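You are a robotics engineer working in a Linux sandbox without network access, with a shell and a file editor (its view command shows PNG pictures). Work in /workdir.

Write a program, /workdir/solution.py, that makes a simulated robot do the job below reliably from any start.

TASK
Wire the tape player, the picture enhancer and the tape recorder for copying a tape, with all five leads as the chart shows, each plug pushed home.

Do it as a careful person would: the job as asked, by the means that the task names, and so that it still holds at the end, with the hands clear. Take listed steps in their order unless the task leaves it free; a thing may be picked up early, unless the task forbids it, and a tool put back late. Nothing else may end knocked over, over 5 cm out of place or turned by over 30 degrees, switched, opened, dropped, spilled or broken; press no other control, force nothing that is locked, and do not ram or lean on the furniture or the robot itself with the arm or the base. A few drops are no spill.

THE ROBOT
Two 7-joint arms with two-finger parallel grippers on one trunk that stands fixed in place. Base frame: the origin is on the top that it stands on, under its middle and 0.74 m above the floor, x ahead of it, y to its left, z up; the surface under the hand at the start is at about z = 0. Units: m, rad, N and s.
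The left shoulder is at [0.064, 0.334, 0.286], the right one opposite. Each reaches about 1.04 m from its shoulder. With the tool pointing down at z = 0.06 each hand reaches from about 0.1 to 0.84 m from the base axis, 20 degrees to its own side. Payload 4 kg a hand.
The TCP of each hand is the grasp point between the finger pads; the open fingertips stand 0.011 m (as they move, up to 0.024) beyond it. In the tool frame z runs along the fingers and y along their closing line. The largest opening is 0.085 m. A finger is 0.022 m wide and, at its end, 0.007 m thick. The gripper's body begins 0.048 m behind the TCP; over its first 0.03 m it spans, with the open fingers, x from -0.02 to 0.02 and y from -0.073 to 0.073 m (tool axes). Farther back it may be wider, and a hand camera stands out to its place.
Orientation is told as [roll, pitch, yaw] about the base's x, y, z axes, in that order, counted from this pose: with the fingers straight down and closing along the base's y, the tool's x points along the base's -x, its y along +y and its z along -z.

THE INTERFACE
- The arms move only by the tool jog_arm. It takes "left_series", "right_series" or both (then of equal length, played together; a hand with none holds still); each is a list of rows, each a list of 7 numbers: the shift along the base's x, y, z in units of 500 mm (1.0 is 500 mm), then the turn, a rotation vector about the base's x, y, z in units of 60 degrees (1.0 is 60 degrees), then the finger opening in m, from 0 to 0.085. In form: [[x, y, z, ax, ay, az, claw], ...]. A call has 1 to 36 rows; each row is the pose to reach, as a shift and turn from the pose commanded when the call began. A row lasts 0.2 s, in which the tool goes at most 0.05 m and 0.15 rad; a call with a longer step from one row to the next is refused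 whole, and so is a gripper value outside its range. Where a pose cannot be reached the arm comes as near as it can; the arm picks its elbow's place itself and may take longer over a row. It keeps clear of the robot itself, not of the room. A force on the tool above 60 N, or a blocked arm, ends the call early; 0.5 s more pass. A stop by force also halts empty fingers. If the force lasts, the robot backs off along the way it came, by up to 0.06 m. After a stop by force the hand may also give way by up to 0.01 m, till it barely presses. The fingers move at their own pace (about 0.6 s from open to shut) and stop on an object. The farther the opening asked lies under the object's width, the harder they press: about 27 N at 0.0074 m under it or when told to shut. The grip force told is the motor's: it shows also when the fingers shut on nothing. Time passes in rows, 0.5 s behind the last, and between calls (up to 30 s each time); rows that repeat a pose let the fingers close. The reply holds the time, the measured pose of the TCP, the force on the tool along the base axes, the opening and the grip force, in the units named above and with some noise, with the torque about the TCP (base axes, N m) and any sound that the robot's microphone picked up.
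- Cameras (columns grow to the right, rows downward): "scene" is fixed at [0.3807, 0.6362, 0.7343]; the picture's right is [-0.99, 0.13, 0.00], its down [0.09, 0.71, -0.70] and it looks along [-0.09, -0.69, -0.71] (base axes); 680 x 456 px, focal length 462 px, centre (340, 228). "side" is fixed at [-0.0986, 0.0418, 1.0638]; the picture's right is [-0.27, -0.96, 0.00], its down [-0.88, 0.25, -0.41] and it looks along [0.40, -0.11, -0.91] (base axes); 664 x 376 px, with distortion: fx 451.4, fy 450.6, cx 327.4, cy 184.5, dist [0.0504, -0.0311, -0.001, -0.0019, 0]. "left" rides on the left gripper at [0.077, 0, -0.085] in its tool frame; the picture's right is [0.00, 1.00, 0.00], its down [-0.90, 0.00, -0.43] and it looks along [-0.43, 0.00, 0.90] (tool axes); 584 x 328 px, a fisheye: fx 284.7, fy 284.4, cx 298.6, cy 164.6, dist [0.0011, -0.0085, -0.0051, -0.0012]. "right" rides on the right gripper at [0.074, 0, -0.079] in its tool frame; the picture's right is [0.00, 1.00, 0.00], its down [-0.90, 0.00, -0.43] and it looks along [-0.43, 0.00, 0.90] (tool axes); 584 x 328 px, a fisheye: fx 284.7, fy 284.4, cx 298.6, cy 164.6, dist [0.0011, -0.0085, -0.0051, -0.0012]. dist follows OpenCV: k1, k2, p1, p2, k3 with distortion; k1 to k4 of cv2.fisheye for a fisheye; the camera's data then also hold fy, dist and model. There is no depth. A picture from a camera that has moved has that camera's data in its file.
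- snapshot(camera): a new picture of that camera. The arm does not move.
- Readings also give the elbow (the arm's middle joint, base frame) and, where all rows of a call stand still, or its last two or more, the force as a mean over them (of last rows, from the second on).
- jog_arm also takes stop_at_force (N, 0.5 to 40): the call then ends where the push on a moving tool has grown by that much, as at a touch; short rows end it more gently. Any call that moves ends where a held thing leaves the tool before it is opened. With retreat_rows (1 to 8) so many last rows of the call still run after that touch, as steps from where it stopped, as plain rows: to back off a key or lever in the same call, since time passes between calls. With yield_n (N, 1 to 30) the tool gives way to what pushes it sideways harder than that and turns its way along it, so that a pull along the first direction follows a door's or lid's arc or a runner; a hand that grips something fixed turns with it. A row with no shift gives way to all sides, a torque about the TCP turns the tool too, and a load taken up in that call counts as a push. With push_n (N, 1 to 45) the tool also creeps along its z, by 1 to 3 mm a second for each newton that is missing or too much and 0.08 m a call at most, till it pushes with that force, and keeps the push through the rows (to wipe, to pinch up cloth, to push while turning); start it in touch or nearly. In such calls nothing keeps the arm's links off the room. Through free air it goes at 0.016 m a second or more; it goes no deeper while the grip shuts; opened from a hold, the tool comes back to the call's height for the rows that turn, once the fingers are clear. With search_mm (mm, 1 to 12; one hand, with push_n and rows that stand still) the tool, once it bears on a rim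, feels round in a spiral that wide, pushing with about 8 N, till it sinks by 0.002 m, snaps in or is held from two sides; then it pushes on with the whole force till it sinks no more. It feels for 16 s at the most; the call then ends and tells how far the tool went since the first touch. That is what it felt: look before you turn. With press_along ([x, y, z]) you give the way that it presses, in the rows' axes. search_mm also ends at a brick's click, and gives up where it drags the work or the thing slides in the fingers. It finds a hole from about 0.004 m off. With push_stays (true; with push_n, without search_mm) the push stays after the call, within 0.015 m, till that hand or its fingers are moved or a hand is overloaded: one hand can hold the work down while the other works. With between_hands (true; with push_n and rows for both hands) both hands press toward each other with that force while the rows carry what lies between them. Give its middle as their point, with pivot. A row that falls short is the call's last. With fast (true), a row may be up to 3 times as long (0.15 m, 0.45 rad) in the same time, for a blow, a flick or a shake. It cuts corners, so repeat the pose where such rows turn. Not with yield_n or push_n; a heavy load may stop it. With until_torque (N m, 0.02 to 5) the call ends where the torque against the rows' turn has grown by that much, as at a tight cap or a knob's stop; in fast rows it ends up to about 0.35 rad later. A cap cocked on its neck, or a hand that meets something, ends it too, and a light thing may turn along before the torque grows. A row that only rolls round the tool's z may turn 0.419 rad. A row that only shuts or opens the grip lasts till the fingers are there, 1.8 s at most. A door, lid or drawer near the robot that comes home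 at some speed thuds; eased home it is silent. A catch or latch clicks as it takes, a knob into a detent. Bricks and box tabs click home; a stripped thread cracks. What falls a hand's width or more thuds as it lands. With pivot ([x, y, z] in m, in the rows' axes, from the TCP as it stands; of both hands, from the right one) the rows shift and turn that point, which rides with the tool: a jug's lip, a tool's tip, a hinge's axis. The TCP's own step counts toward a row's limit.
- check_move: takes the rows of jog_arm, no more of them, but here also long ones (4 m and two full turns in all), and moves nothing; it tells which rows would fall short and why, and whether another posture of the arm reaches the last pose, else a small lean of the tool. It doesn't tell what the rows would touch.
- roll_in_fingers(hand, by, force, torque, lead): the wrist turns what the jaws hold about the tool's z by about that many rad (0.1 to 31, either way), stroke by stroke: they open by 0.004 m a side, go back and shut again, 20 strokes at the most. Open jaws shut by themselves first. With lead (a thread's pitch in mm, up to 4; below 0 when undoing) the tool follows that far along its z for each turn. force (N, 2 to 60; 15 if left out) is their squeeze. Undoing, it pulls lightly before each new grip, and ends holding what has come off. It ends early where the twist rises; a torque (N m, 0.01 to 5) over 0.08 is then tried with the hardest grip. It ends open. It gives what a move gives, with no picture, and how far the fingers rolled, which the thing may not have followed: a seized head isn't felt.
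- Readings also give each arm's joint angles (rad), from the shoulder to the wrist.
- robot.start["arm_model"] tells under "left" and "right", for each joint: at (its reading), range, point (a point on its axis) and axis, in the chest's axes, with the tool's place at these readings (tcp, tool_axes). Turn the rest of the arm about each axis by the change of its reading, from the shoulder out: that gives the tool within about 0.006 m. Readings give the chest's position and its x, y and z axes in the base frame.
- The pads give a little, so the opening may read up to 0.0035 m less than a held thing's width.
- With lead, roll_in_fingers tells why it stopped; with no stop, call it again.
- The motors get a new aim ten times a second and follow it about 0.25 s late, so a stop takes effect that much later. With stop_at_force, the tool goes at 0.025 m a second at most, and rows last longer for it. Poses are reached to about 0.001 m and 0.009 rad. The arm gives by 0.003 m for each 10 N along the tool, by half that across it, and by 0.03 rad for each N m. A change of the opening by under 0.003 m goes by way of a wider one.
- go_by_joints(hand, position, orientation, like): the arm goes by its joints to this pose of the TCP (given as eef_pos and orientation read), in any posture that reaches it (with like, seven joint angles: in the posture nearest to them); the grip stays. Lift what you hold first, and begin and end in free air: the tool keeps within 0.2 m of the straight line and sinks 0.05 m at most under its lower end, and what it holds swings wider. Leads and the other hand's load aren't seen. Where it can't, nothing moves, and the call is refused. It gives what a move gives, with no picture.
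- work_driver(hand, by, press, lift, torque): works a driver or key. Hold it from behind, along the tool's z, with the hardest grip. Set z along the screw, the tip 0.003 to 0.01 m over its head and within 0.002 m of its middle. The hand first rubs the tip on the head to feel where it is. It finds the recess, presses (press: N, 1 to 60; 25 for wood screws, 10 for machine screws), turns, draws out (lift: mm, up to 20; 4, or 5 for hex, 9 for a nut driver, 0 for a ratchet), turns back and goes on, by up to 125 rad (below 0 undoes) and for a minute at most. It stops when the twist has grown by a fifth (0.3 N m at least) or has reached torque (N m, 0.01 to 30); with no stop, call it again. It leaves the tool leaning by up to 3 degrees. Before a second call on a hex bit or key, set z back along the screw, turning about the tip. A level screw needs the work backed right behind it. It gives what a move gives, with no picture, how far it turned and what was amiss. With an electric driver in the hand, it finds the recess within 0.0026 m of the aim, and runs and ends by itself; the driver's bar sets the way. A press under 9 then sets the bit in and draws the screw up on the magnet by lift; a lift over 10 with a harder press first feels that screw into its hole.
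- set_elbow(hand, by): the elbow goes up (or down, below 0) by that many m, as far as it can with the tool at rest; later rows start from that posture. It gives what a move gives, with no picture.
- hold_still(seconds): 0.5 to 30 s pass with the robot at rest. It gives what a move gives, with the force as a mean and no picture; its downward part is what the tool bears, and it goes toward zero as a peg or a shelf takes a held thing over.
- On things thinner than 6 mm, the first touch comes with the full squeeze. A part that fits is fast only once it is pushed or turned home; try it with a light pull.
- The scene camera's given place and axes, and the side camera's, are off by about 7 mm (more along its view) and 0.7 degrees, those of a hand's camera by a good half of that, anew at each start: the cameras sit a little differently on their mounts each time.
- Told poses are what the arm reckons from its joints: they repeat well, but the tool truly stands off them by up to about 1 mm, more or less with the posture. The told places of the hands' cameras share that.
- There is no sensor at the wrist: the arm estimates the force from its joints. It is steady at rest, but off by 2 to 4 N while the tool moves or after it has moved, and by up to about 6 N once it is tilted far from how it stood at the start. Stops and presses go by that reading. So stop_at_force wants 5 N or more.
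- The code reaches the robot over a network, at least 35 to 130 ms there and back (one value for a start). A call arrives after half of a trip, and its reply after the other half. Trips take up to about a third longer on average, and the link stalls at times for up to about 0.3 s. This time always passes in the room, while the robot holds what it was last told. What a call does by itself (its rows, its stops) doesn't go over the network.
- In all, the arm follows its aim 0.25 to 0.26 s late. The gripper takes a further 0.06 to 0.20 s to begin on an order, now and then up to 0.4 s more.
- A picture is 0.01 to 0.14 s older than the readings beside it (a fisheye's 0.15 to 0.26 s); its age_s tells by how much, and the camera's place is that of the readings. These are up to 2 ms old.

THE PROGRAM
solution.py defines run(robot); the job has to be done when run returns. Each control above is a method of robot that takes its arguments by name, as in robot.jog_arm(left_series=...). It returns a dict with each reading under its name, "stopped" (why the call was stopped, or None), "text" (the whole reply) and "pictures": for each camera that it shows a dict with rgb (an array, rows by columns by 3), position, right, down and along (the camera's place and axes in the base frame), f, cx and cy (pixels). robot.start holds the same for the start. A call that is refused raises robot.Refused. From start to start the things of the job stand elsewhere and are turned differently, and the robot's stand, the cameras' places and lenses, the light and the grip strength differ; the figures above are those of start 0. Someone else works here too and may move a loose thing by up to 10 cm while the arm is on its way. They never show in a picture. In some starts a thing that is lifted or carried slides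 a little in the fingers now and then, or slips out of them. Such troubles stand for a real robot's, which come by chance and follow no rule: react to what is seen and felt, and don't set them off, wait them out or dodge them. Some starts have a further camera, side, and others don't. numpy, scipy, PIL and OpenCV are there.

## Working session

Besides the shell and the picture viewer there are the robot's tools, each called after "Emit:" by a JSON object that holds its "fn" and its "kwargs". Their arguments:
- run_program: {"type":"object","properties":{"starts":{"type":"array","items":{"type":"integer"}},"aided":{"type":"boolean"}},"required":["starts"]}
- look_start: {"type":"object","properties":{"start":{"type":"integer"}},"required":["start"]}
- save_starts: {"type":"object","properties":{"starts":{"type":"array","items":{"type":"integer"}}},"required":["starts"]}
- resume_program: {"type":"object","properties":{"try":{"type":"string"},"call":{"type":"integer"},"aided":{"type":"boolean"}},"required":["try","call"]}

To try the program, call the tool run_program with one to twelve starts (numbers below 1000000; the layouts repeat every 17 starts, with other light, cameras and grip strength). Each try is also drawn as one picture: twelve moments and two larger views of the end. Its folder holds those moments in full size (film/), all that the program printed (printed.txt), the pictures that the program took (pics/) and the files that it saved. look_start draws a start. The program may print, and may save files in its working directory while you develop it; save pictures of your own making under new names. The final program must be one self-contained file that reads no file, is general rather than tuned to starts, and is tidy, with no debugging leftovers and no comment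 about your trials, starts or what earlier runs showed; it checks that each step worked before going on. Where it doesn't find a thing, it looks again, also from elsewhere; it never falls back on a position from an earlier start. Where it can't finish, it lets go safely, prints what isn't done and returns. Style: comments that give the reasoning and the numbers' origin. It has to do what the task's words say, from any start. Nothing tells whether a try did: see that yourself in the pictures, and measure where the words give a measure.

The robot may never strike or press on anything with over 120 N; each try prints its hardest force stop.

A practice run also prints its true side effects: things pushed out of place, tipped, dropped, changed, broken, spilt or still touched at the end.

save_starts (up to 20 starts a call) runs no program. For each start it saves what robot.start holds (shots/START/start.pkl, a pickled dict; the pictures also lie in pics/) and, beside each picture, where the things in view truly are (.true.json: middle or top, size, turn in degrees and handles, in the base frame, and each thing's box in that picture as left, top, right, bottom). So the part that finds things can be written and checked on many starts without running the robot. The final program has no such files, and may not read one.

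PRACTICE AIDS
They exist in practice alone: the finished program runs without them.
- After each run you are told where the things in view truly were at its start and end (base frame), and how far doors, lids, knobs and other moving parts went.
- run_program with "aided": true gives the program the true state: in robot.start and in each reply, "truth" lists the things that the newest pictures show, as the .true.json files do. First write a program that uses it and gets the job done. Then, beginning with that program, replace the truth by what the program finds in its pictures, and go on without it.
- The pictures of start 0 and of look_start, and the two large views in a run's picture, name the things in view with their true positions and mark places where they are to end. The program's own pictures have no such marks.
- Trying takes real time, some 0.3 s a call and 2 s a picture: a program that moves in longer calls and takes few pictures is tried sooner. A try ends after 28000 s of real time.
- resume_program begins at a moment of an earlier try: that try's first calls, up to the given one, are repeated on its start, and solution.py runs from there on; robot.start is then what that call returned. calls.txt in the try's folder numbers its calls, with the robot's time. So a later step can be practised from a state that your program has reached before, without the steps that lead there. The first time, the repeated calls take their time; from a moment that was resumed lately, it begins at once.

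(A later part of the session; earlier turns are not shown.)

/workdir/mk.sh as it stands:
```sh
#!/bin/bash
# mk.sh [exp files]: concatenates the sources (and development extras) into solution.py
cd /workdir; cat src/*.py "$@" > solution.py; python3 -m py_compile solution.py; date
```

```bash
cd /workdir; cat src/60_body.py
```

```text
# ---------------------------------------------------------------------------------------------
# Moving without touching
# ---------------------------------------------------------------------------------------------

READY_GAP = 0.024      # empty hands stay nearly shut: so they are slim and hide little
RAISE = 0.022          # of a device's front
SQUEEZE = 25           # N; the pads hold 0.6 of it each, and a device's front weighs 19 N
JOINT_SLACK = 0.10     # rad; nearer to a joint's end the arm swings its elbow on its own
JOINT_WEIGHT = np.array([1.5, 2, 1.5, 1.5, 1, 1, 0.8])   # big joints swing more of the arm
PARKED = np.array([0, -0.2, 0, 0.8, 0, 1.85, 0])         # arm upright, hand 0.7 m high


class Setback(Exception):
    """A step did not work; the caller looks afresh and tries again."""


class Refusal(Setback):
    """The robot refused a call, and nothing moved."""


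def row(shift, swing, opening):
    """A row of jog_arm."""
    return np.r_[shift / 0.5, swing / np.radians(60), opening].tolist()


def joint_line(*corners):
    return np.concatenate([np.linspace(a, b, int(np.abs(b - a).max() / 0.04) + 2)
                           for a, b in zip(corners, corners[1:])])


class Room:
    """What the arms must keep off."""

    def __init__(self, devices, columns):
        self.devices, self.columns = devices, columns
        # The table is square to the robot and stands in a corner, with the row of devices in
        # the middle of its 1.25 m width. The chart on its stand is right behind them.
        middle = np.mean([d.place[:2] for d in devices.values()], 0)
        self.wall = middle[1] - 0.60
        self.back = middle[0] + 0.20
        self.table = np.array([[0.0, self.wall], [self.back, middle[1] + 0.60]])
        self.seated = {}    # the sockets with a plug in them, and the way that its cable leans
        self.chart = np.array([middle[0] + 0.19, middle[1], 0.0])

    def furniture(self, points):
        """Distance from the walls (a lamp hangs high on the back one), the chart and the robot's
        own camera mast with its foot and head."""
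        return np.minimum.reduce([
            points[..., 1] - self.wall, self.back - 0.15 * ramp(points[..., 2], 0.55, 0.75) - points[..., 0],
            box_distance(points - self.chart, (0.06, 0.25, 0.38)),
            box_distance(points - [-0.025, 0, 0], (0.10, 0.045, 0.115)),
            segment_distance(points, (-0.01, 0, 0.11), (-0.17, 0, 0.73)) - 0.025,
            norm(points - [-0.14, 0, 0.83]) - 0.10])

    def socket(self, socket):
        return self.devices[socket[0]].socket(socket[1])

    def front(self, socket):
        return -self.devices[socket[0]].frame[:3, 0]

    def support(self, points):
        """The height of the table or device top that lies under each point."""
        return np.maximum.reduce([d.size[2] * d.covers(points) for d in self.devices.values()])

    def hides(self, eye, points):
        """Whether a device stands between the eye and each point."""
        hidden = np.zeros(np.shape(points)[:-1], bool)
        for device, share in itertools.product(self.devices.values(), (0.5, 1)):
            way = (share * device.size[2] - points[..., 2]) / (eye[2] - points[..., 2])
            hidden |= (way > 0) & device.covers(points + way[..., None] * (eye - points))
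        return hidden

    def in_sight(self, eye, point):
        """Whether a plug at the point shows whole from the eye."""
        return self.work(point + np.outer(np.linspace(0.15, 1, 30), eye - point)).min() > 0.008

    def behind_seated_plug(self, eye, point, colour):
        return any(segment_distance(self.socket(socket) + np.outer([0.005, 0.015, 0.025], EZ), eye, point).min() < 0.009
                   for socket in CHART[colour] if socket in self.seated)

    def arches(self, points):
        """Distance from where the cables of seated plugs are likely to be. A cable rises about
        0.065 m over its plug before it bends down; between two plugs, a short one stands as an
        arch and a long one sags."""
        curves = [np.full((4, 3), -1.0)]
        for colour, pair in CHART.items():
            tails = [self.socket(s) + PLUG_LENGTH * EZ for s in pair if s in self.seated]
            for tail, way in zip(tails, (self.seated[s] for s in pair if s in self.seated)):
                curves.append(tail + np.outer([0, 0.085, 0.085, 0], EZ) + np.outer([0, 0, 0.06, 0.08], way))
            if len(tails) == 2:
                rise = (0.17 if CABLE_LENGTH[colour] < 0.4 else 0.02) * EZ
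                curves.append([tails[0], tails[0] + rise, tails[1] + rise, tails[1]])
        t = np.linspace(0, 1, 24)[:, None]
        bezier = [1, 3, 3, 1] * t ** np.arange(4) * (1 - t) ** np.arange(4)[::-1]
        return cKDTree((bezier @ np.array(curves)).reshape(-1, 3)).query(points, distance_upper_bound=0.1)[0].clip(0, 0.1)

    def canopy(self, points):
        """Distance from all the room that those cables may take up, whichever way they lean."""
        distance = np.ones(np.shape(points)[:-1])
        for colour, pair in CHART.items():
            tails = [self.socket(s) + PLUG_LENGTH * EZ for s in pair if s in self.seated]
            if len(tails) == 2:
                height = 0.13 if CABLE_LENGTH[colour] < 0.4 else 0.09
                distance = np.minimum(distance, segment_distance(points, *tails) - height)
            elif tails:
                distance = np.minimum(distance, norm(points - tails[0] * [1, 1, 0]) - 0.2)
        return distance

    def work(self, points):
        """Distance from what the hands work close to: the table, the devices, the plugs that
        stand in them, and the columns on which the arms stand."""
        distances = [points[..., 2]] + [d.distance(points) for d in self.devices.values()]
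        distances += [segment_distance(points, foot, foot + 0.16 * EZ) - 0.056 for foot in self.columns]
        for foot in map(self.socket, self.seated):
            distances.append(segment_distance(points, foot, foot + (PLUG_LENGTH - 0.004) * EZ) - BARREL_RADIUS)
        return np.minimum.reduce(distances)


class Body:
    """The robot: its readings, its cameras, and moves that are checked before they are made."""

    def __init__(self, robot):
        self.robot, self.reading = robot, robot.start
        chest = pose(robot.start["chest position"], np.eye(3))   # the trunk is fixed and upright
        self.arms = {h: Arm(robot.start["arm_model"][h], chest) for h in HANDS}
        self.cameras = {h: Camera(h) for h in HANDS}
        self.opening = {h: READY_GAP for h in HANDS}
        self.first_views = [View(robot.start["pictures"][h], self.cameras[h], self.in_view(h)) for h in HANDS]
        self.told_mount = {h: np.linalg.inv(self.tool(h)) @ view.told
                           for h, view in zip(HANDS, self.first_views)}
        self.room = self.tracker = None
        self.snaps = self.pops = 0
        self.random = np.random.default_rng(0)

    def call(self, control, **arguments):
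        try:
            reply = getattr(self.robot, control)(**arguments)
        except self.robot.Refused as refusal:
            raise Refusal(f"the robot refused: {refusal}")
        # A plug snaps as it comes home, and pops as it leaves its seat.
        heard = " ".join(re.findall(r"heard:.*", reply["text"]))
        self.snaps, self.pops = self.snaps + heard.count("snap"), self.pops + heard.count("pop")
        return reply

    def tool(self, hand):
        axes = Rotation.from_euler("xyz", self.reading[hand + "_orientation"]).as_matrix()
        return pose(self.reading[hand + "_eef_pos"], axes @ FINGERS_DOWN)

    def joints(self, hand):
        return np.array(self.reading[hand + "_joint angles"])

    def gap(self, hand):
        return self.reading[hand + "_finger_gap"]

    # Checks

    def shape(self, hand, q):
        """The whole arm as balls, the hand coarsely: centres for each posture, and radii."""
        arm = self.arms[hand]
        points, _, tool = arm.forward(q)
        return (np.concatenate([arm.link_centres(points), carried(tool, HAND_HULL[:, :3])], 1),
                np.r_[arm.radii, HAND_HULL[:, 3]])

    def spare(self, hand, q, other=None):
        """For each posture, the room that is left beyond a safe distance from the furniture,
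        from the other arm (at posture `other`) and from the arm's own column; and the same for
        the links above the hand from the table and the devices. Below 0 the posture won't do."""
        centres, radii = self.shape(hand, q)
        links, column = len(Arm.LINKS), Arm.COLUMN
        if other is None:
            other = self.joints(OTHER[hand])
        rival, _ = self.shape(OTHER[hand], other[None])
        moving, size = centres[:, column:], radii[column:]
        squares = (moving ** 2).sum(-1)[..., None] + (rival[0] ** 2).sum(-1) - 2 * moving @ rival[0].T
        between = np.sqrt(np.abs(squares)) - size[:, None] - radii
        own = (norm(centres[:, links - 2:, None] - centres[:, None, :column + 2])
               - radii[links - 2:, None] - radii[:column + 2])
        for distances in (between, own):   # near the columns, the hand's fine shape is checked
            distances[:, -len(HAND_HULL):, :3] += 0.03
        return np.minimum.reduce([
            (self.room.furniture(moving) - size).min(1) - 0.018,
            (self.room.work(centres[:, column:links]) - radii[column:links]).min(1) - 0.008,
            between.min((1, 2)) - 0.025, own.min((1, 2)) - 0.02,
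            0.2 * (self.arms[hand].slack(q) - JOINT_SLACK)])

    def headroom(self, tools):
        """How much more than a safe height hands at these poses have over the work."""
        centres = carried(tools, HAND_HULL[:, :3])
        return (np.minimum(self.room.work(centres) - 0.04, self.room.canopy(centres)) - HAND_HULL[:, 3]).min(-1)

    def aloft(self, tool):
        """The pose straight above this one that has a safe height."""
        raised = [shifted(tool, rise * EZ) for rise in np.arange(0.03, 0.28, 0.02)]
        return raised[np.argmax(np.r_[self.headroom(raised)[:-1] > 0, True])]

    def spare_aloft(self, hand, q, other=None):
        return np.minimum(self.spare(hand, q, other), self.headroom(self.arms[hand].forward(q)[2]))

    def clearance(self, tools, balls):
        """For hands at these poses, with their fine shape: the least distance from the work,
        and how deep they reach into the arches. The fingertips may come down onto a surface,
        so they count as 4 mm higher than they are."""
        centres = carried(tools, balls[:, :3])
        centres[..., 2] += 0.004 * (balls[:, 2] > 0.005)
        return ((self.room.work(centres) - balls[:, 3]).min(-1),
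                np.maximum(balls[:, 3] + 0.005 - self.room.arches(centres), 0).max(-1))

    def rehearse(self, hand, q, paths, other=None):
        """Follows each path of poses from its posture: the least room to spare on it."""
        least = np.full(len(q), np.inf)
        q, alive = q.copy(), np.arange(len(q))
        for k in range(max(map(len, paths), default=0)):
            alive = np.array([i for i in alive if k < len(paths[i]) and least[i] > -0.03], int)
            if not len(alive):
                break
            q[alive], left = self.arms[hand].follow(q[alive], np.array([paths[i][k] for i in alive]), 2)
            spare = np.where(left < 0.003, self.spare(hand, q[alive], other), -1)
            least[alive] = np.minimum(least[alive], spare)
        return least

    # Moves

    def jog(self, hand, path, **options):
        """Plays the poses as rows. They are told from the measured pose, so that the arm's
        small standing error is taken out as well."""
        here = self.tool(hand)
        for first in range(0, len(path), 36):
            part = path[first:first + 36]
            rows = [row((p - here)[:3, 3], rotvec(p[:3, :3] @ here[:3, :3].T), self.opening[hand])
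                    for p in part]
            self.reading = self.call("jog_arm", **{hand + "_series": rows}, **options)
            if self.reading["stopped"]:
                break
            here = part[-1]
        return self.reading["stopped"]

    def move(self, hand, *poses, step=0.045, **options):
        """Goes through the poses on straight lines; ends at rest, ready for a picture."""
        path = steps_through([self.tool(hand), *poses], step)
        q = self.joints(hand)[None]
        # Plans keep the safe distances; the real arm may use up a part of them.
        if self.rehearse(hand, q, [path])[0] < min(self.spare(hand, q)[0] - 0.003, -0.012):
            raise Setback("the arm has no room for that move")
        stopped = self.jog(hand, path + path[-1:], **options)
        if not options and (stopped or np.abs(self.tool(hand) - path[-1]).max() > 0.03):
            raise Setback(f"the {hand} arm did not get there ({stopped})")
        return stopped

    def squeeze(self, shifts, spins):
        """Both hands press on what is between them while they go through these rows."""
        series = {hand + "_series": [row(shift, spin * EZ, 0.0) for shift, spin in zip(shifts[hand], spins)]
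                  for hand in HANDS}
        self.reading = self.call("jog_arm", **series, between_hands=True, push_n=SQUEEZE)

    def heave(self, motion):
        """Raises what is between the hands, takes it through the motion and sets it down."""
        self.squeeze(dict.fromkeys(HANDS, np.zeros((6, 3))), np.zeros(6))
        rows = np.arange(1, 37)
        up, on = ramp(rows, 0, 8) - ramp(rows, 28, 36), ramp(rows, 9, 27)
        shifts = {}
        for hand in HANDS:
            # An arm gives by 0.7 mm for each newton, from what it bears now to its 10 N share.
            # Both have to rise alike, or the higher hand gets all the load and slips.
            give = 0.0007 * np.clip(self.reading[hand + "_wrist_force"][2] + 10, 5, 25)
            here = self.tool(hand)[:3, 3]
            shifts[hand] = np.outer(up, (RAISE + give) * EZ) + np.outer(on, outward(motion, here) - here)
        self.squeeze(shifts, on * heading(motion[:3, 0]))

    def grip(self, hand, opening):
        self.opening[hand] = opening
        self.jog(hand, [self.tool(hand)] * 2)

    def clear_way(self, hand, line):
        """Whether the arm stays in free air on this close-set line of postures. An end that is
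        itself near to something may be left or reached, no more."""
        spare = self.spare_aloft(hand, line)
        gone = np.r_[0, np.cumsum(np.abs(np.diff(line, axis=0)).max(1))]
        allowed = np.minimum(min(0, spare[0]) * ramp(gone, 0.64, 0.32),
                             min(0, spare[-1]) * ramp(gone[-1] - gone, 0.64, 0.32))
        return (spare >= allowed - 0.003).all()

    def route(self, hand, goals):
        """Postures that lead on clear straight lines of the joints to one of the goals, the
        earlier the better."""
        arm, first = self.arms[hand], self.joints(hand)

        def clear(*corners):
            return self.clear_way(hand, joint_line(first, *corners))

        def raised(q):
            return arm.follow(q[None], shifted(arm.forward(q[None])[2][0], 0.12 * EZ), 4)[0][0]

        for goal in goals:
            if clear(goal):
                return [goal]
        for goal in goals:
            a, b = raised(first), raised(goal)
            for vias in ([a], [b], [a, b]):
                if clear(*vias, goal):
                    return vias + [goal]
        for goal in goals[:3]:
            a, b = raised(first), raised(goal)
            vias = (a + (b - a) * self.random.uniform(0.2, 0.8, (1500, 1))
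                    + self.random.normal(size=(1500, 7)) * self.random.uniform(0.1, 0.8, (1500, 1)))
            vias = vias[self.spare_aloft(hand, vias) > 0.01]
            effort = norm((vias - a) * JOINT_WEIGHT) + norm((vias - b) * JOINT_WEIGHT)
            for via in vias[np.argsort(effort)[:600:3]]:
                for corners in ([via], [a, via, b]):
                    if clear(*corners, goal):
                        return corners + [goal]
        return None

    def reach(self, hand, *goals):
        """Goes to one of these postures; the other arm makes way if it has to."""
        free = [goal for goal in goals if self.spare(hand, goal[None])[0] > -0.002]
        route = self.route(hand, free)
        if route and len(route) == 1:
            # The robot's own planner keeps wider of the other arm, and may refuse.
            with contextlib.suppress(Refusal):
                return self.travel(hand, route)
        self.park(OTHER[hand])
        route = self.route(hand, goals)
        if route is None:
            raise Setback(f"no clear way for the {hand} arm")
        self.travel(hand, route)

    def travel(self, hand, route):
        """Takes the empty hand along a route. Rows are twice as fast as go_by_joints, but leave
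        the elbow to the arm: they serve for as long as it goes a clear way, as foreseen."""
        arm = self.arms[hand]
        goal, line = route[-1], joint_line(self.joints(hand), *route)
        tools = arm.forward(line)[2]
        swings = norm(rotvec(tools[1:, :3, :3] @ tools[:-1, :3, :3].transpose(0, 2, 1)))
        rows = np.r_[0, np.cumsum(np.maximum.reduce([norm(np.diff(tools[:, :3, 3], axis=0)) / 0.046,
                                                     np.abs(np.diff(line, axis=0)).max(1) / 0.18,
                                                     swings / 0.135]))]
        marks = np.linspace(0, rows[-1], int(rows[-1]) + 2)[1:]
        path = list(arm.forward(np.array([np.interp(marks, rows, joint) for joint in line.T]).T)[2])
        foreseen = [self.joints(hand)]
        for tool in path:
            foreseen.append(arm.follow(foreseen[-1][None], tool, 3)[0][0])
        if np.abs(np.diff(foreseen, axis=0)).max() < 0.3 and self.clear_way(hand, joint_line(*foreseen, goal)):
            for part in np.array_split(np.arange(len(path)), len(path) // 20 + 1):
                if self.jog(hand, steps_through([self.tool(hand)] + [path[i] for i in part])):
                    raise Setback(f"the {hand} arm was stopped ({self.reading['stopped']})")
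                if np.abs(self.joints(hand) - foreseen[part[-1] + 1]).max() > 0.2:
                    break
            if (np.abs(self.joints(hand) - goal).max() < 0.6
                    and np.abs(self.tool(hand) - path[-1]).max() < 0.03):
                return
            route = self.route(hand, [goal])
        self.go_by_joints(hand, route)

    def go_by_joints(self, hand, route):
        while route:
            line = np.linspace(self.joints(hand), route[0], 13)
            tools = self.arms[hand].forward(line)[2]
            way = tools[:, :3, 3]
            # Beyond its bounds the robot would take a way of its own, unchecked here.
            if (segment_distance(way, way[0], way[-1]).max() > 0.12
                    or way[:, 2].min() < min(way[0, 2], way[-1, 2]) - 0.035):
                route.insert(0, line[6])
                continue
            target = route.pop(0)
            angles = Rotation.from_matrix(tools[-1, :3, :3] @ FINGERS_DOWN).as_euler("xyz")
            self.reading = self.call("go_by_joints", hand=hand, position=way[-1].tolist(),
                                     orientation=angles.tolist(), like=target.tolist())
            if self.reading["stopped"] or np.abs(self.joints(hand) - target).max() > 0.4:
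                raise Setback(f"the {hand} arm did not get there ({self.reading['stopped']})")

    def in_view(self, hand):
        """The parts of the robot that may stand before this hand's camera, as balls."""
        fingers = hand_balls(self.gap(hand))
        own, radii = self.shape(hand, self.joints(hand)[None])
        other, _ = self.shape(OTHER[hand], self.joints(OTHER[hand])[None])
        return np.r_[np.c_[outward(self.tool(hand), fingers[:, :3]), fingers[:, 3]],
                     np.c_[own[0], radii][:len(Arm.LINKS)], np.c_[other[0], radii]]

    def view(self, hand):
        picture = self.call("snapshot", camera=hand)["pictures"][hand]
        view = View(picture, self.cameras[hand], self.in_view(hand))
        if self.tracker:
            self.tracker.learn(view)
        return view

    def mount(self, hand):
        """The hand camera's pose in tool axes."""
        return self.told_mount[hand] @ self.cameras[hand].correction

    def park(self, hand):
        """Draws the arm up over its own column, where it is in nobody's way, if it can."""
        if np.abs(self.joints(hand) - PARKED)[:6].max() > 0.1:
            goal = np.r_[PARKED[:6], np.clip(self.joints(hand)[6], -2, 2)]
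            route = self.route(hand, [goal])
            if route and np.abs(self.tool(hand) - self.arms[hand].forward(goal[None])[2][0])[:3, 2:].max() > 0.03:
                self.travel(hand, route)

    def look_at(self, hand, target, eyes, tops=level(np.arange(0, 2 * np.pi, np.pi / 6))):
        """A picture of the target from one of the places `eyes`, the one that is nearest for
        the arm; None if it reaches none. `tops` are the ways that the picture's top may point."""
        goals, arm, now = [], self.arms[hand], self.joints(hand)
        for eye, top in itertools.product(eyes, tops):
            along = unit(target - eye)
            right = unit(np.cross(along, top))
            # The fingers hide the picture's foot, so the target is put above its middle.
            axes = np.c_[right, np.cross(along, right), along] @ turn(-0.17 * EX)
            goals.append(pose(eye, axes) @ np.linalg.inv(self.mount(hand)))
        goals = [goal for goal, spare in zip(goals, self.headroom(np.reshape(goals, (-1, 4, 4)))) if spare > 0.003]
        if not goals:
            return None
        q, left = arm.follow(np.tile(now, (len(goals), 1)), np.array(goals), 14)
        q = q[(left < 1e-3) & (self.spare(hand, q, PARKED) > 0.01)]
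        if len(q) < 3:
            q = np.r_[q, arm.postures(goals)[1]]
            q = q[self.spare(hand, q, PARKED) > 0.005]
        if not len(q):
            return None
        self.reach(hand, *q[np.argsort(norm((q - now) * JOINT_WEIGHT))[:6]])
        self.jog(hand, [self.tool(hand)])   # a picture is up to 0.26 s old
        return self.view(hand)
```

```bash
cd /workdir; cat src/50_leads.py; cat exp/dev.py; cat exp/e7.py
```

```text
# ---------------------------------------------------------------------------------------------
# Plugs and cables
# ---------------------------------------------------------------------------------------------

LEAST_MATCH = 0.3      # a plug in plain view reaches 0.5 to 0.85, rings and print under 0.25
CABLE_STEP = 0.006     # between the points of a traced cable


@dataclass
class Plug:
    colour: str
    centre: np.ndarray    # of the barrel
    axis: np.ndarray      # toward the pin
    match: float = 0.0

    def point(self, behind):
        """The point on the axis that lies so far behind the barrel's face."""
        return self.centre + np.multiply.outer(BARREL_LENGTH / 2 - np.asarray(behind), self.axis)

    @property
    def tail(self):
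        return self.point([PLUG_LENGTH - CABLE_STEP, PLUG_LENGTH])


def plug_outline():
    """Points on a plug's outline: how far along the axis and across it each lies, how far a
    round end bulges there when seen head on, and the outward direction (along, across).
    With them, how each point counts toward one of the outline's five sides."""
    half, radius, points = BARREL_LENGTH / 2, BARREL_RADIUS, []
    for side, sign in enumerate((-1, 1)):
        points += [(a, sign * radius, 0, 0, sign, side) for a in np.linspace(-0.011, 0.011, 7)]
        points += [(-half - a, sign * r, 0, 0, sign, 2 + side)
                   for a, r in ((0.004, 0.0042), (0.007, 0.0038), (0.010, 0.0034))]
        points += [(-half, sign * 0.0058, -0.003, -0.92, sign * 0.4, 2 + side)]
        points += [(half, sign * b, np.sqrt(radius ** 2 - b * b), 0.97, sign * 0.25, 4)
                   for b in (0.003, 0.0038, 0.0046)]
    *points, side = np.array(points).T
    shares = side[:, None] == np.arange(5)
    return points, shares / shares.sum(0)


OUTLINE, OUTLINE_SHARES = plug_outline()


def plug_match(views, colour, centres, axes, reach):
    """How well plugs at these places explain the pictures: the fall of the lead's colour from
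    `reach` inside the outline to as far outside. The root makes every side count."""
    along, across, bulge, out_along, out_across = OUTLINE
    total = 0
    for view in views:
        sight = unit(centres - view.eye)
        side = unit(np.cross(axes, sight))
        ahead, head_on = np.cross(sight, side), np.abs((axes * sight).sum(1, keepdims=True))
        edge = (centres[:, None] + axes[:, None] * along[:, None] + side[:, None] * across[:, None]
                + (ahead * head_on)[:, None] * bulge[:, None])
        out = reach * (ahead[:, None] * out_along[:, None] + side[:, None] * out_across[:, None])
        fall = view.like(colour, edge - out) - view.like(colour, edge + out)
        total = total + np.sqrt(np.maximum(np.minimum(fall, 0.9) @ OUTLINE_SHARES, 0)).mean(1)
    return (total / len(views)) ** 2


def refine_plug(views, plug, lying=False):
    """Fits a plug to the pictures by a narrowing random search; a lying one keeps its height."""
    random, centre, axis = np.random.default_rng(0), plug.centre, plug.axis
    free = np.array([1, 1, 0 if lying else 1])
    for spread in np.geomspace(1, 0.06, 12):
        centres = centre + 0.0025 * spread * random.normal(size=(120, 3)) * free
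        axes = unit(axis + 0.18 * spread * random.normal(size=(120, 3)) * free)
        centres[0], axes[0] = centre, axis
        match = plug_match(views, plug.colour, centres, axes, 0.001 + 0.002 * spread)
        best = np.argsort(-match)[:6]
        centre, axis = centres[best].mean(0), unit(axes[best].mean(0))
    plug = Plug(plug.colour, centre, axis)
    # Rings and print can make up a part of the outline, but do not fill its whole length.
    filled = np.mean([np.percentile(view.like(plug.colour, plug.point(np.linspace(0.002, 0.042, 21))), 25)
                      for view in views])
    plug.match = min(plug_match(views, plug.colour, centre[None], axis[None], 0.0028)[0], 1.2 * filled)
    return plug


def doubt(plug, room):
    """What comes off a free plug's match for where it is. Up on the devices, rings and arching
    cables mimic a plug to a match of 0.4, and print mimics a white one to 0.5."""
    if any(segment_distance(plug.centre, foot, foot + 0.06 * EZ) < 0.018 for foot in map(room.socket, room.seated)):
        return 1.0
    return (plug.centre[2] > 0.035) * (0.22 if plug.colour == "white" else 0.12)


def best_fits(views, guesses, room, lying=False):
    guesses = sorted(guesses, key=lambda guess: doubt(guess, room) - guess.match)[:8]
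    plugs = [refine_plug(views, guess, lying) for guess in guesses]
    return [replace(plug, match=plug.match - doubt(plug, room)) for plug in plugs]


def surface(room, low, high, cell, above):
    """A grid of points just above the table and the devices' tops."""
    x, y = np.mgrid[low[0]:high[0]:cell, low[1]:high[1]:cell]
    points = np.stack([x, y, np.zeros_like(x)], -1)
    points[..., 2] = room.support(points) + above
    return points


def thick_spots(view, colour, room, low, high, count):
    """Places where the lead's colour is thicker than a cable and thinner than a ring."""
    points = surface(room, low, high, 0.0015, BARREL_RADIUS)
    pixels = view.project(points)
    top = sample(view.maps[colour], pixels)
    thin, wide = (cv2.morphologyEx(top, cv2.MORPH_OPEN, cv2.getStructuringElement(cv2.MORPH_ELLIPSE, (n, n)))
                  for n in (5, 15))
    thick = cv2.GaussianBlur((thin - wide) * sample(view.free, pixels), (0, 0), 3.5)
    peaks = (thick > 0.06) & (thick == ndimage.maximum_filter(thick, 11))
    spots = points[peaks][np.argsort(-thick[peaks])]
    spots = spots[~room.hides(view.eye, spots)]
    on_table = spots[:, 2] < 0.02   # the print on the devices must not crowd these out
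    return np.r_[spots[on_table][:count], spots[~on_table][:count]]


def spot_plugs(view, colour, room):
    """What may be free plugs in one picture, taken to lie flat."""
    axes = np.repeat(level(np.arange(0, 2 * np.pi, np.pi / 12)), 3, 0)
    slides = np.tile([-0.005, 0, 0.005], 24)[:, None] * axes
    plugs = []
    for spot in thick_spots(view, colour, room, *room.table, 25):
        match = plug_match([view], colour, spot + slides, axes, 0.003)
        plugs.append(Plug(colour, spot + slides[match.argmax()], axes[match.argmax()], match.max()))
    return [plug for plug in best_fits([view], plugs, room, lying=True) if plug.match > 0.6 * LEAST_MATCH
            and not room.behind_seated_plug(view.eye, plug.centre, colour)]


def locate_plug(views, colour, near, room):
    """The best free plug near a place, in any attitude, from two or more pictures; or None.
    Each thick spot of a picture is followed up its ray to where the others show it too."""
    directions = unit(np.random.default_rng(0).normal(size=(300, 3)))
    blurred = [cv2.GaussianBlur(view.maps[colour], (0, 0), 5) for view in views]
    guesses = []
    for view in views:
        for spot in thick_spots(view, colour, room, near - 0.09, near + 0.09, 4):
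            ray = spot + unit(view.eye - spot) * np.arange(-0.08, 0.13, 0.003)[:, None]
            ray = ray[room.work(ray) > 0.003]
            if not len(ray):
                continue
            agreed = np.prod([sample(image, v.project(ray)) for image, v in zip(blurred, views)], 0)
            centres = ray[agreed.argmax()] + 0.001 * directions
            match = plug_match(views, colour, centres, directions, 0.003)
            best = directions[match.argmax()]
            # Which end is which shows only in a close fit.
            guesses += [Plug(colour, centres[match.argmax()], way * best, match.max()) for way in (1, -1)]
    plugs = [plug for plug in best_fits(views, guesses, room)
             if plug.match > LEAST_MATCH and room.work(plug.centre) > 0.002]
    return max(plugs, key=lambda p: p.match - 2 * norm(p.centre - near), default=None)


def settled(plug, room):
    """The plug as lying flat, if it is within the fit's errors of that."""
    height = room.support(plug.centre) + BARREL_RADIUS
    measured = plug.centre[2] - 0.001   # its underside is in shade, so it seems that much higher
    if abs(plug.axis[2]) < 0.06 and measured < height + 0.003:
        return Plug(plug.colour, np.r_[plug.centre[:2], height], unit(plug.axis * [1, 1, 0]), plug.match)
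    # Tilted, it lies no lower than on an edge of its barrel.
    height += BARREL_LENGTH / 2 * abs(plug.axis[2]) - BARREL_RADIUS * (1 - norm(plug.axis[:2]))
    return Plug(plug.colour, np.r_[plug.centre[:2], max(measured, height)], plug.axis, plug.match)


def trace_cable(views, colour, start, room):
    """Points along a cable from the two points `start` on, up to 0.2 m, as far as it shows: in
    the air to two pictures. Many ways are followed at once, so that one gets past a crossing."""
    random = np.random.default_rng(0)
    ways, merits = start[None], np.zeros((1, 2))
    for _ in range(34):
        ways, merits = (np.repeat(a, 1500 // len(a), 0) for a in (ways, merits))
        before = unit(ways[:, -1] - ways[:, -2])
        points = ways[:, -1] + CABLE_STEP * unit(before + 0.25 * random.normal(size=before.shape))
        floor = room.support(points) + CABLE_RADIUS
        points[:, 2] = np.maximum(points[:, 2], floor)
        shown = np.array([view.shows(points) & ~room.hides(view.eye, points) for view in views])
        like = np.where(shown, [view.like(colour, points) for view in views], 1).min(0)
        trust = np.where(shown.sum(0) >= 2, 1, 0.85 * shown.any(0) * (points[:, 2] == floor))
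        bend = norm((points - ways[:, -1]) / CABLE_STEP - before)
        gain = like * trust - 0.4 - 0.8 * bend ** 2 - 0.5 * points[:, 2]
        order = np.argsort(-(merits[:, -1] + gain))
        _, distinct = np.unique(np.round(points[order] / 0.0015), axis=0, return_index=True)
        best = order[np.sort(distinct)[:50]]
        ways = np.concatenate([ways, points[:, None]], 1)[best]
        merits = np.c_[merits, merits[:, -1] + gain][best]
    return ways[0, 1:max(1, merits[0].argmax()) + 1]


class Ground:
    """What else lies on the table and on the devices round a plug."""

    CELL = 0.0015

    def __init__(self, views, plug, room):
        self.points = surface(room, plug.centre - 0.27, plug.centre + 0.27, self.CELL, CABLE_RADIUS)
        on_table = self.points[..., 2] < 0.01
        taken, known = np.ones_like(on_table), np.zeros_like(on_table)
        for view in views:
            pixels = view.project(self.points)
            shown = (sample(view.free, pixels) > 0.5) & ~room.hides(view.eye, self.points)
            # At a lead's edges its colour and the table's mix into those of other leads.
            apart = cv2.dilate(view.maps[plug.colour], np.ones((5, 5))) < 0.6
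            tops = {colour: sample(like * (apart | (like > 0.7)), pixels) for colour, like in view.maps.items()}
            # Glare is white too, but wider than a plug; so is the print on the devices.
            tops["white"] = on_table * cv2.morphologyEx(tops["white"], cv2.MORPH_TOPHAT, np.ones((13, 13)))
            del tops[plug.colour]
            taken &= (np.maximum.reduce(list(tops.values())) > 0.4) | ~shown
            known |= shown
        sockets = np.any([norm(self.points - room.socket(socket)) < RING_RADIUS + 0.002
                          for pair in CHART.values() for socket in pair], 0)
        rims = on_table != ndimage.minimum_filter(on_table, 3)
        self.free = ndimage.distance_transform_edt(~(taken | sockets | rims)) * self.CELL

        # The other leads as balls: what is wide is as high. One that lies across the plug
        # slopes down from its top.
        leads = taken & known & ~sockets
        radii = np.clip(ndimage.distance_transform_edt(leads)[leads] * self.CELL - 0.0005, 0.0015, BARREL_RADIUS)
        centres = self.points[leads] + np.outer(np.maximum(radii - CABLE_RADIUS, 0), EZ)
        across = centres[segment_distance(centres[:, :2], *plug.point([0.002, 0.03])[:, :2]) < 0.003]
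        if len(across) > 2:
            centres[:, 2] += np.maximum(0.013 - 0.3 * cKDTree(across).query(centres)[0], 0)
        self.leads = np.r_[np.c_[centres, radii], [[0, 0, -1, 0]]]
        self.tree = cKDTree(self.leads[:, :3])

    def distance(self, points):
        """Distance from the other leads."""
        distance, index = self.tree.query(points)
        return distance - self.leads[index, 3]

    def freedom(self, points):
        """How far round each point the surface is flat, empty and seen to be so."""
        cells = (points[..., :2] - self.points[0, 0, :2]) / self.CELL
        return sample(self.free.astype(np.float32), cells[..., ::-1])


# ======================= development harness (not part of the program) =======================
import pickle, time, traceback, builtins
np.set_printoptions(precision=4,suppress=True,linewidth=170)
LOG=None; SPY=None
def print(*a):
    builtins.print(*a,file=LOG,flush=True)
class Spy:
    def __init__(s,robot):
        s.r=robot; s.Refused=robot.Refused; s.start=dict(robot.start); s.n=0; s.last=s.start; s.f=open('log.pkl','wb'); s.verbose=False; s.tag=''; s.truth=[]; s.t0=time.time()
        pickle.dump(('start',0,{},s.start),s.f)
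    def note(s,kind,**kw): pickle.dump(('note',s.n,kind,kw),s.f); s.f.flush()
    def __getattr__(s,name):
        def call(**kw):
            if time.time()-s.t0>LIMIT: raise TimeoutError()
            try: r=getattr(s.r,name)(**kw)
            except s.Refused: print(' REFUSED',name,{k:np.round(v,3) if isinstance(v,list) else v for k,v in kw.items()} if name!='jog_arm' else '',s.last['left_joint angles'],s.last['right_joint angles']); raise
            s.n+=1
            if name=='snapshot':
                r['tag']=s.tag; s.truth=r.get('truth',[]); r['seated']=dict(s.job.room.seated) if s.job.room else {}
            elif name!='check_move':
                s.last=r
                h=kw.get('hand') or ('left' if 'left_series' in kw else 'right')
                extra=[l for l in r['text'].split('\n') if not any(k in l for k in ('chest','allow a turn','time:','left_','right_','so far'))]
                extra=[re.sub(r'stopped in row (\d+) .*the force on the tool changed by as much as was asked.*',r'TOUCH r\1',l) for l in extra]
                print('   ' if extra else '      ','#%d %.1f'%(s.n,r['time']),s.tag,name[:3],h,r[h+'_eef_pos'],'F',r.get(h+'_mean force',r[h+'_wrist_force']),'gap',r[h+'_finger_gap'],*extra)
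            pickle.dump((name,s.n,kw,r if name=='snapshot' else {k:v for k,v in r.items() if k!='pictures'}),s.f); s.f.flush()
            return r
        return call
def desc(c): return 'none' if c is None else '%s roll %d lean %d skew %d rev %d st %.3f side %d to %s cost %.2f'%(c.hand,round(np.degrees(c.grasp.kind[1])),round(np.degrees(c.grasp.kind[2])),round(np.degrees(c.grasp.kind[3])),c.grasp.kind[4],c.grasp.station,round(np.degrees(heading(c.end[:3,2]+c.end[:3,0]))),c.end[:3,3].round(3),c.cost)
def hook(cls,name,before=None,after=None):
    old=getattr(cls,name)
    def new(self,*a,**k):
        tag=SPY.tag; SPY.tag=name
        try:
            if before: before(self,*a,**k)
            r=old(self,*a,**k)
            if after: after(self,r,*a,**k)
            return r
        finally: SPY.tag=tag
    setattr(cls,name,new)
def found(job,r,socket):
    p=r[0]; T=[t for t in SPY.truth if t['name']==p.colour+' plug']; t=min(T,key=lambda t:norm(t['centre']-p.centre),default=None)
    print(' PLUG #%d'%SPY.n,p.centre,'head %d tilt %d match %.2f'%(np.degrees(heading(p.axis)),np.degrees(np.arcsin(p.axis[2])),p.match),*(['err',((p.centre-t['centre'])*1000).round(1),'yaw',t['yaw'],'tilt',t.get('tilt')] if t else []))
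    SPY.note('plug',socket=socket,plug=vars(p),seated=dict(job.room.seated),tries=job.tries[socket])
for n in ('survey','close_views','review','get_ready','take','push_home','lay_back'): hook(Job,n)
hook(Job,'close_views',lambda j,g:(print('  guess #%d'%SPY.n,g.colour,g.centre,'head %d match %.2f'%(np.degrees(heading(g.axis)),g.match)),SPY.note('guess',plug=dict(vars(g)))))
hook(Job,'find_plug',None,found)
hook(Job,'advance',lambda j,s:print('== #%d t%.0f'%(SPY.n,SPY.last['time']),LEAD_OF[s],s,j.tries[s]))
hook(Job,'carry_out',lambda j,c,p,s=None:print(' SEAT' if s else ' SHIFT',desc(c)))
hook(Job,'review',lambda j:print(' REVIEW #%d'%SPY.n,min(j.unsure)[0]),lambda j,r:print('  seated',len(j.room.seated),'snaps',j.body.snaps,'pops',j.body.pops))
hook(Job,'unpin',lambda j,s:print(' UNPIN #%d'%SPY.n,s))
hook(Job,'move_device',lambda j,d,g:print(' HEAVE #%d'%SPY.n,d.name,d.place,g.place),lambda j,r,d,g:print('  now',j.room.devices[d.name].place))
hook(Job,'follow_cable',lambda j,s:print(' FOLLOW #%d'%SPY.n,s),lambda j,r,s:(print('  cable',len(r.cable),r.cable[0]),SPY.note('cable',cable=r.cable,socket=s,seated=dict(j.room.seated))))
hook(Job,'press',lambda j,s:print(' PRESS #%d'%SPY.n,s))
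hook(Job,'work',lambda j:setattr(SPY,'job',j))
real_run=run
def run(robot):
    global LOG,SPY
    LOG=open('log.txt','w'); SPY=Spy(robot)
    try: real_run(SPY)
    except Exception: print(traceback.format_exc()); builtins.print(traceback.format_exc()[-200:])
    builtins.print('seated',len(SPY.job.room.seated),'tries',list(SPY.job.tries.values()),'wall %.0f'%(time.time()-SPY.t0))

def dev(end):
    for c in ('right','left','scene'):
        T=SPY.snapshot(camera=c)['truth']; o=[(t['name'][5:8],t['centre'],t['yaw'],t['foot_top_z']) for t in T if t['name'].endswith(end)]
        if o: return o
    return []
def advance(self,s):
    print('P end',*dev('player'),*dev('recorder')); raise TimeoutError()
Job.advance=advance
hook(Body,'squeeze',None,lambda b,r,g,s:print('  H',*[b.reading[h+k] for h in HANDS for k in ('_eef_pos','_wrist_force')]))
```

```bash
cd /workdir; ./mk.sh; tail -5 solution.py
```

```text
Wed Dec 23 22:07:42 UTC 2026
    undone = [socket for socket in ORDER if job.room is None or socket not in job.room.seated]
    for device, label in undone:
        print(f"Not done: the {LEAD_OF[device, label]} lead is not in the {device}'s {label}.")
    if not undone:
        print("All ten plugs are home.")
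```

Emit:
{"fn": "run_program", "kwargs": {"starts": [69,70,72]}}

```text
start 69: the program ran to its end; ended at 841 s after 353 calls; force stops 0; side effects: none; picture: runs/027_start69/film.png
truly, at the start (base frame, m): yellow lead middle [0.269, 0.042, 0.002]; yellow plug middle [0.292, 0.213, 0.007], turned 167.0 degrees; yellow plug middle [0.246, -0.128, 0.007], turned -6.0 degrees; green lead middle [0.293, -0.271, 0.002]; green plug middle [0.301, -0.099, 0.007], turned 3.0 degrees; green plug middle [0.285, -0.442, 0.007], turned 1.0 degrees; white lead middle [0.297, 0.014, 0.002]; white plug middle [0.333, 0.343, 0.006], turned 174.0 degrees; white plug middle [0.252, -0.315, 0.006], turned -7.0 degrees; red lead middle [0.212, -0.041, 0.002]; red plug middle [0.24, 0.29, 0.007], turned 0.0 degrees; red plug middle [0.153, -0.365, 0.007], turned -20.0 degrees; blue lead middle [0.237, -0.061, 0.002]; blue plug middle [0.288, 0.34, 0.007], turned 5.0 degrees; blue plug middle [0.186, -0.461, 0.006], turned -10.0 degrees; tape recorder middle [0.462, -0.285, 0.038], turned -90.0 degrees
truly, at the end (base frame, m): yellow lead middle [0.395, 0.002, 0.169]; yellow plug middle [0.413, 0.077, 0.09], turned -109.0 degrees; yellow plug middle [0.396, -0.037, 0.074], turned -123.0 degrees; green lead middle [0.387, -0.159, 0.17]; green plug middle [0.397, -0.097, 0.074], turned -44.0 degrees; green plug middle [0.409, -0.211, 0.089], turned -57.0 degrees; white lead middle [0.358, -0.039, 0.078]; white plug middle [0.403, 0.177, 0.09], turned -135.0 degrees; white plug middle [0.408, -0.26, 0.089], turned -49.0 degrees; red lead middle [0.485, -0.077, 0.096]; red plug middle [0.409, 0.127, 0.091], turned -118.0 degrees; red plug middle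 [0.41, -0.311, 0.09], turned 125.0 degrees; blue lead middle [0.345, -0.064, 0.071]; blue plug middle [0.398, 0.226, 0.087], turned -127.0 degrees; blue plug middle [0.409, -0.36, 0.087], turned -121.0 degrees
Setback: the plug is not where it was measured.
Setback: the robot refused: it found no way there; nothing moved.
Setback: the fingers, 0.0 mm apart, do not hold the lead as they should.
Setback: the plug is not where it was measured.
All ten plugs are home.

start 70: the program ran to its end; ended at 902 s after 358 calls; force stops 0; side effects: none; picture: runs/027_start70/film.png
truly, at the start (base frame, m): yellow lead middle [0.29, 0.216, 0.002]; yellow plug middle [0.274, 0.387, 0.007], turned 9.0 degrees; yellow plug middle [0.306, 0.045, 0.007], turned 10.0 degrees; green lead middle [0.267, -0.177, 0.002]; green plug middle [0.256, -0.005, 0.007], turned 9.0 degrees; green plug middle [0.277, -0.348, 0.007], turned 7.0 degrees; white lead middle [0.202, 0.007, 0.002]; white plug middle [0.198, 0.339, 0.007], turned 8.0 degrees; white plug middle [0.205, -0.324, 0.006], turned 2.0 degrees; red lead middle [0.227, 0.082, 0.002]; red plug middle [0.215, 0.414, 0.007], turned 5.0 degrees; red plug middle [0.239, -0.249, 0.007], turned 10.0 degrees; blue lead middle [0.157, 0.026, 0.002]; blue plug middle [0.144, 0.43, 0.007], turned 10.0 degrees; blue plug middle [0.17, -0.378, 0.006], turned 3.0 degrees; tape player middle [0.411, 0.254, 0.038], turned -86.0 degrees
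truly, at the end (base frame, m): yellow lead middle [0.4, 0.149, 0.141]; yellow plug middle [0.363, 0.175, 0.09], turned -124.0 degrees; yellow plug middle [0.384, 0.062, 0.075], turned -14.0 degrees; green lead middle [0.347, -0.067, 0.161]; green plug middle [0.385, 0.001, 0.074], turned 146.0 degrees; green plug middle [0.369, -0.121, 0.089], turned -67.0 degrees; white lead middle [0.31, 0.044, 0.072]; white plug middle [0.356, 0.276, 0.089], turned -45.0 degrees; white plug middle [0.37, -0.171, 0.089], turned -58.0 degrees; red lead middle [0.317, 0.011, 0.077]; red plug middle [0.36, 0.226, 0.089], turned -120.0 degrees; red plug middle [0.372, -0.221, 0.089], turned -152.0 degrees; blue lead middle [0.312, 0.021, 0.07]; blue plug middle [0.353, 0.326, 0.087], turned -89.0 degrees; blue plug middle [0.373, -0.27, 0.087], turned -72.0 degrees
Setback: no way to take the yellow plug where it lies.
Setback: no clear way for the left arm.
All ten plugs are home.

start 72: the program ran to its end; ended at 666 s after 281 calls; force stops 0; side effects: none; picture: runs/027_start72/film.png
truly, at the start (base frame, m): yellow lead middle [0.375, 0.257, 0.002]; yellow plug middle [0.374, 0.428, 0.007], turned 4.0 degrees; yellow plug middle [0.376, 0.085, 0.007], turned 5.0 degrees; green lead middle [0.338, -0.253, 0.002]; green plug middle [0.354, -0.082, 0.007], turned 1.0 degrees; green plug middle [0.322, -0.423, 0.007], turned 1.0 degrees; white lead middle [0.308, 0.075, 0.003]; white plug middle [0.311, 0.404, 0.006], turned 2.0 degrees; white plug middle [0.232, -0.242, 0.007], turned 152.0 degrees; red lead middle [0.313, -0.016, 0.003]; red plug middle [0.295, 0.312, 0.006], turned 5.0 degrees; red plug middle [0.352, -0.342, 0.007], turned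 -151.0 degrees; blue lead middle [0.235, 0.015, 0.002]; blue plug middle [0.211, 0.418, 0.007], turned 12.0 degrees; blue plug middle [0.259, -0.389, 0.006], turned 5.0 degrees; tape player middle [0.499, 0.231, 0.038], turned -88.0 degrees
truly, at the end (base frame, m): yellow lead middle [0.46, 0.116, 0.116]; yellow plug middle [0.449, 0.154, 0.089], turned -105.0 degrees; yellow plug middle [0.477, 0.02, 0.074], turned 89.0 degrees; green lead middle [0.443, -0.122, 0.109]; green plug middle [0.483, -0.04, 0.075], turned 174.0 degrees; green plug middle [0.47, -0.161, 0.089], turned -75.0 degrees; white lead middle [0.426, 0.022, 0.08]; white plug middle [0.445, 0.254, 0.089], turned -101.0 degrees; white plug middle [0.472, -0.211, 0.09], turned -90.0 degrees; red lead middle [0.422, -0.027, 0.077]; red plug middle [0.447, 0.204, 0.089], turned -64.0 degrees; red plug middle [0.472, -0.26, 0.09], turned -126.0 degrees; blue lead middle [0.411, -0.009, 0.069]; blue plug middle [0.443, 0.304, 0.087], turned -92.0 degrees; blue plug middle [0.473, -0.311, 0.087], turned -87.0 degrees
All ten plugs are home.
```

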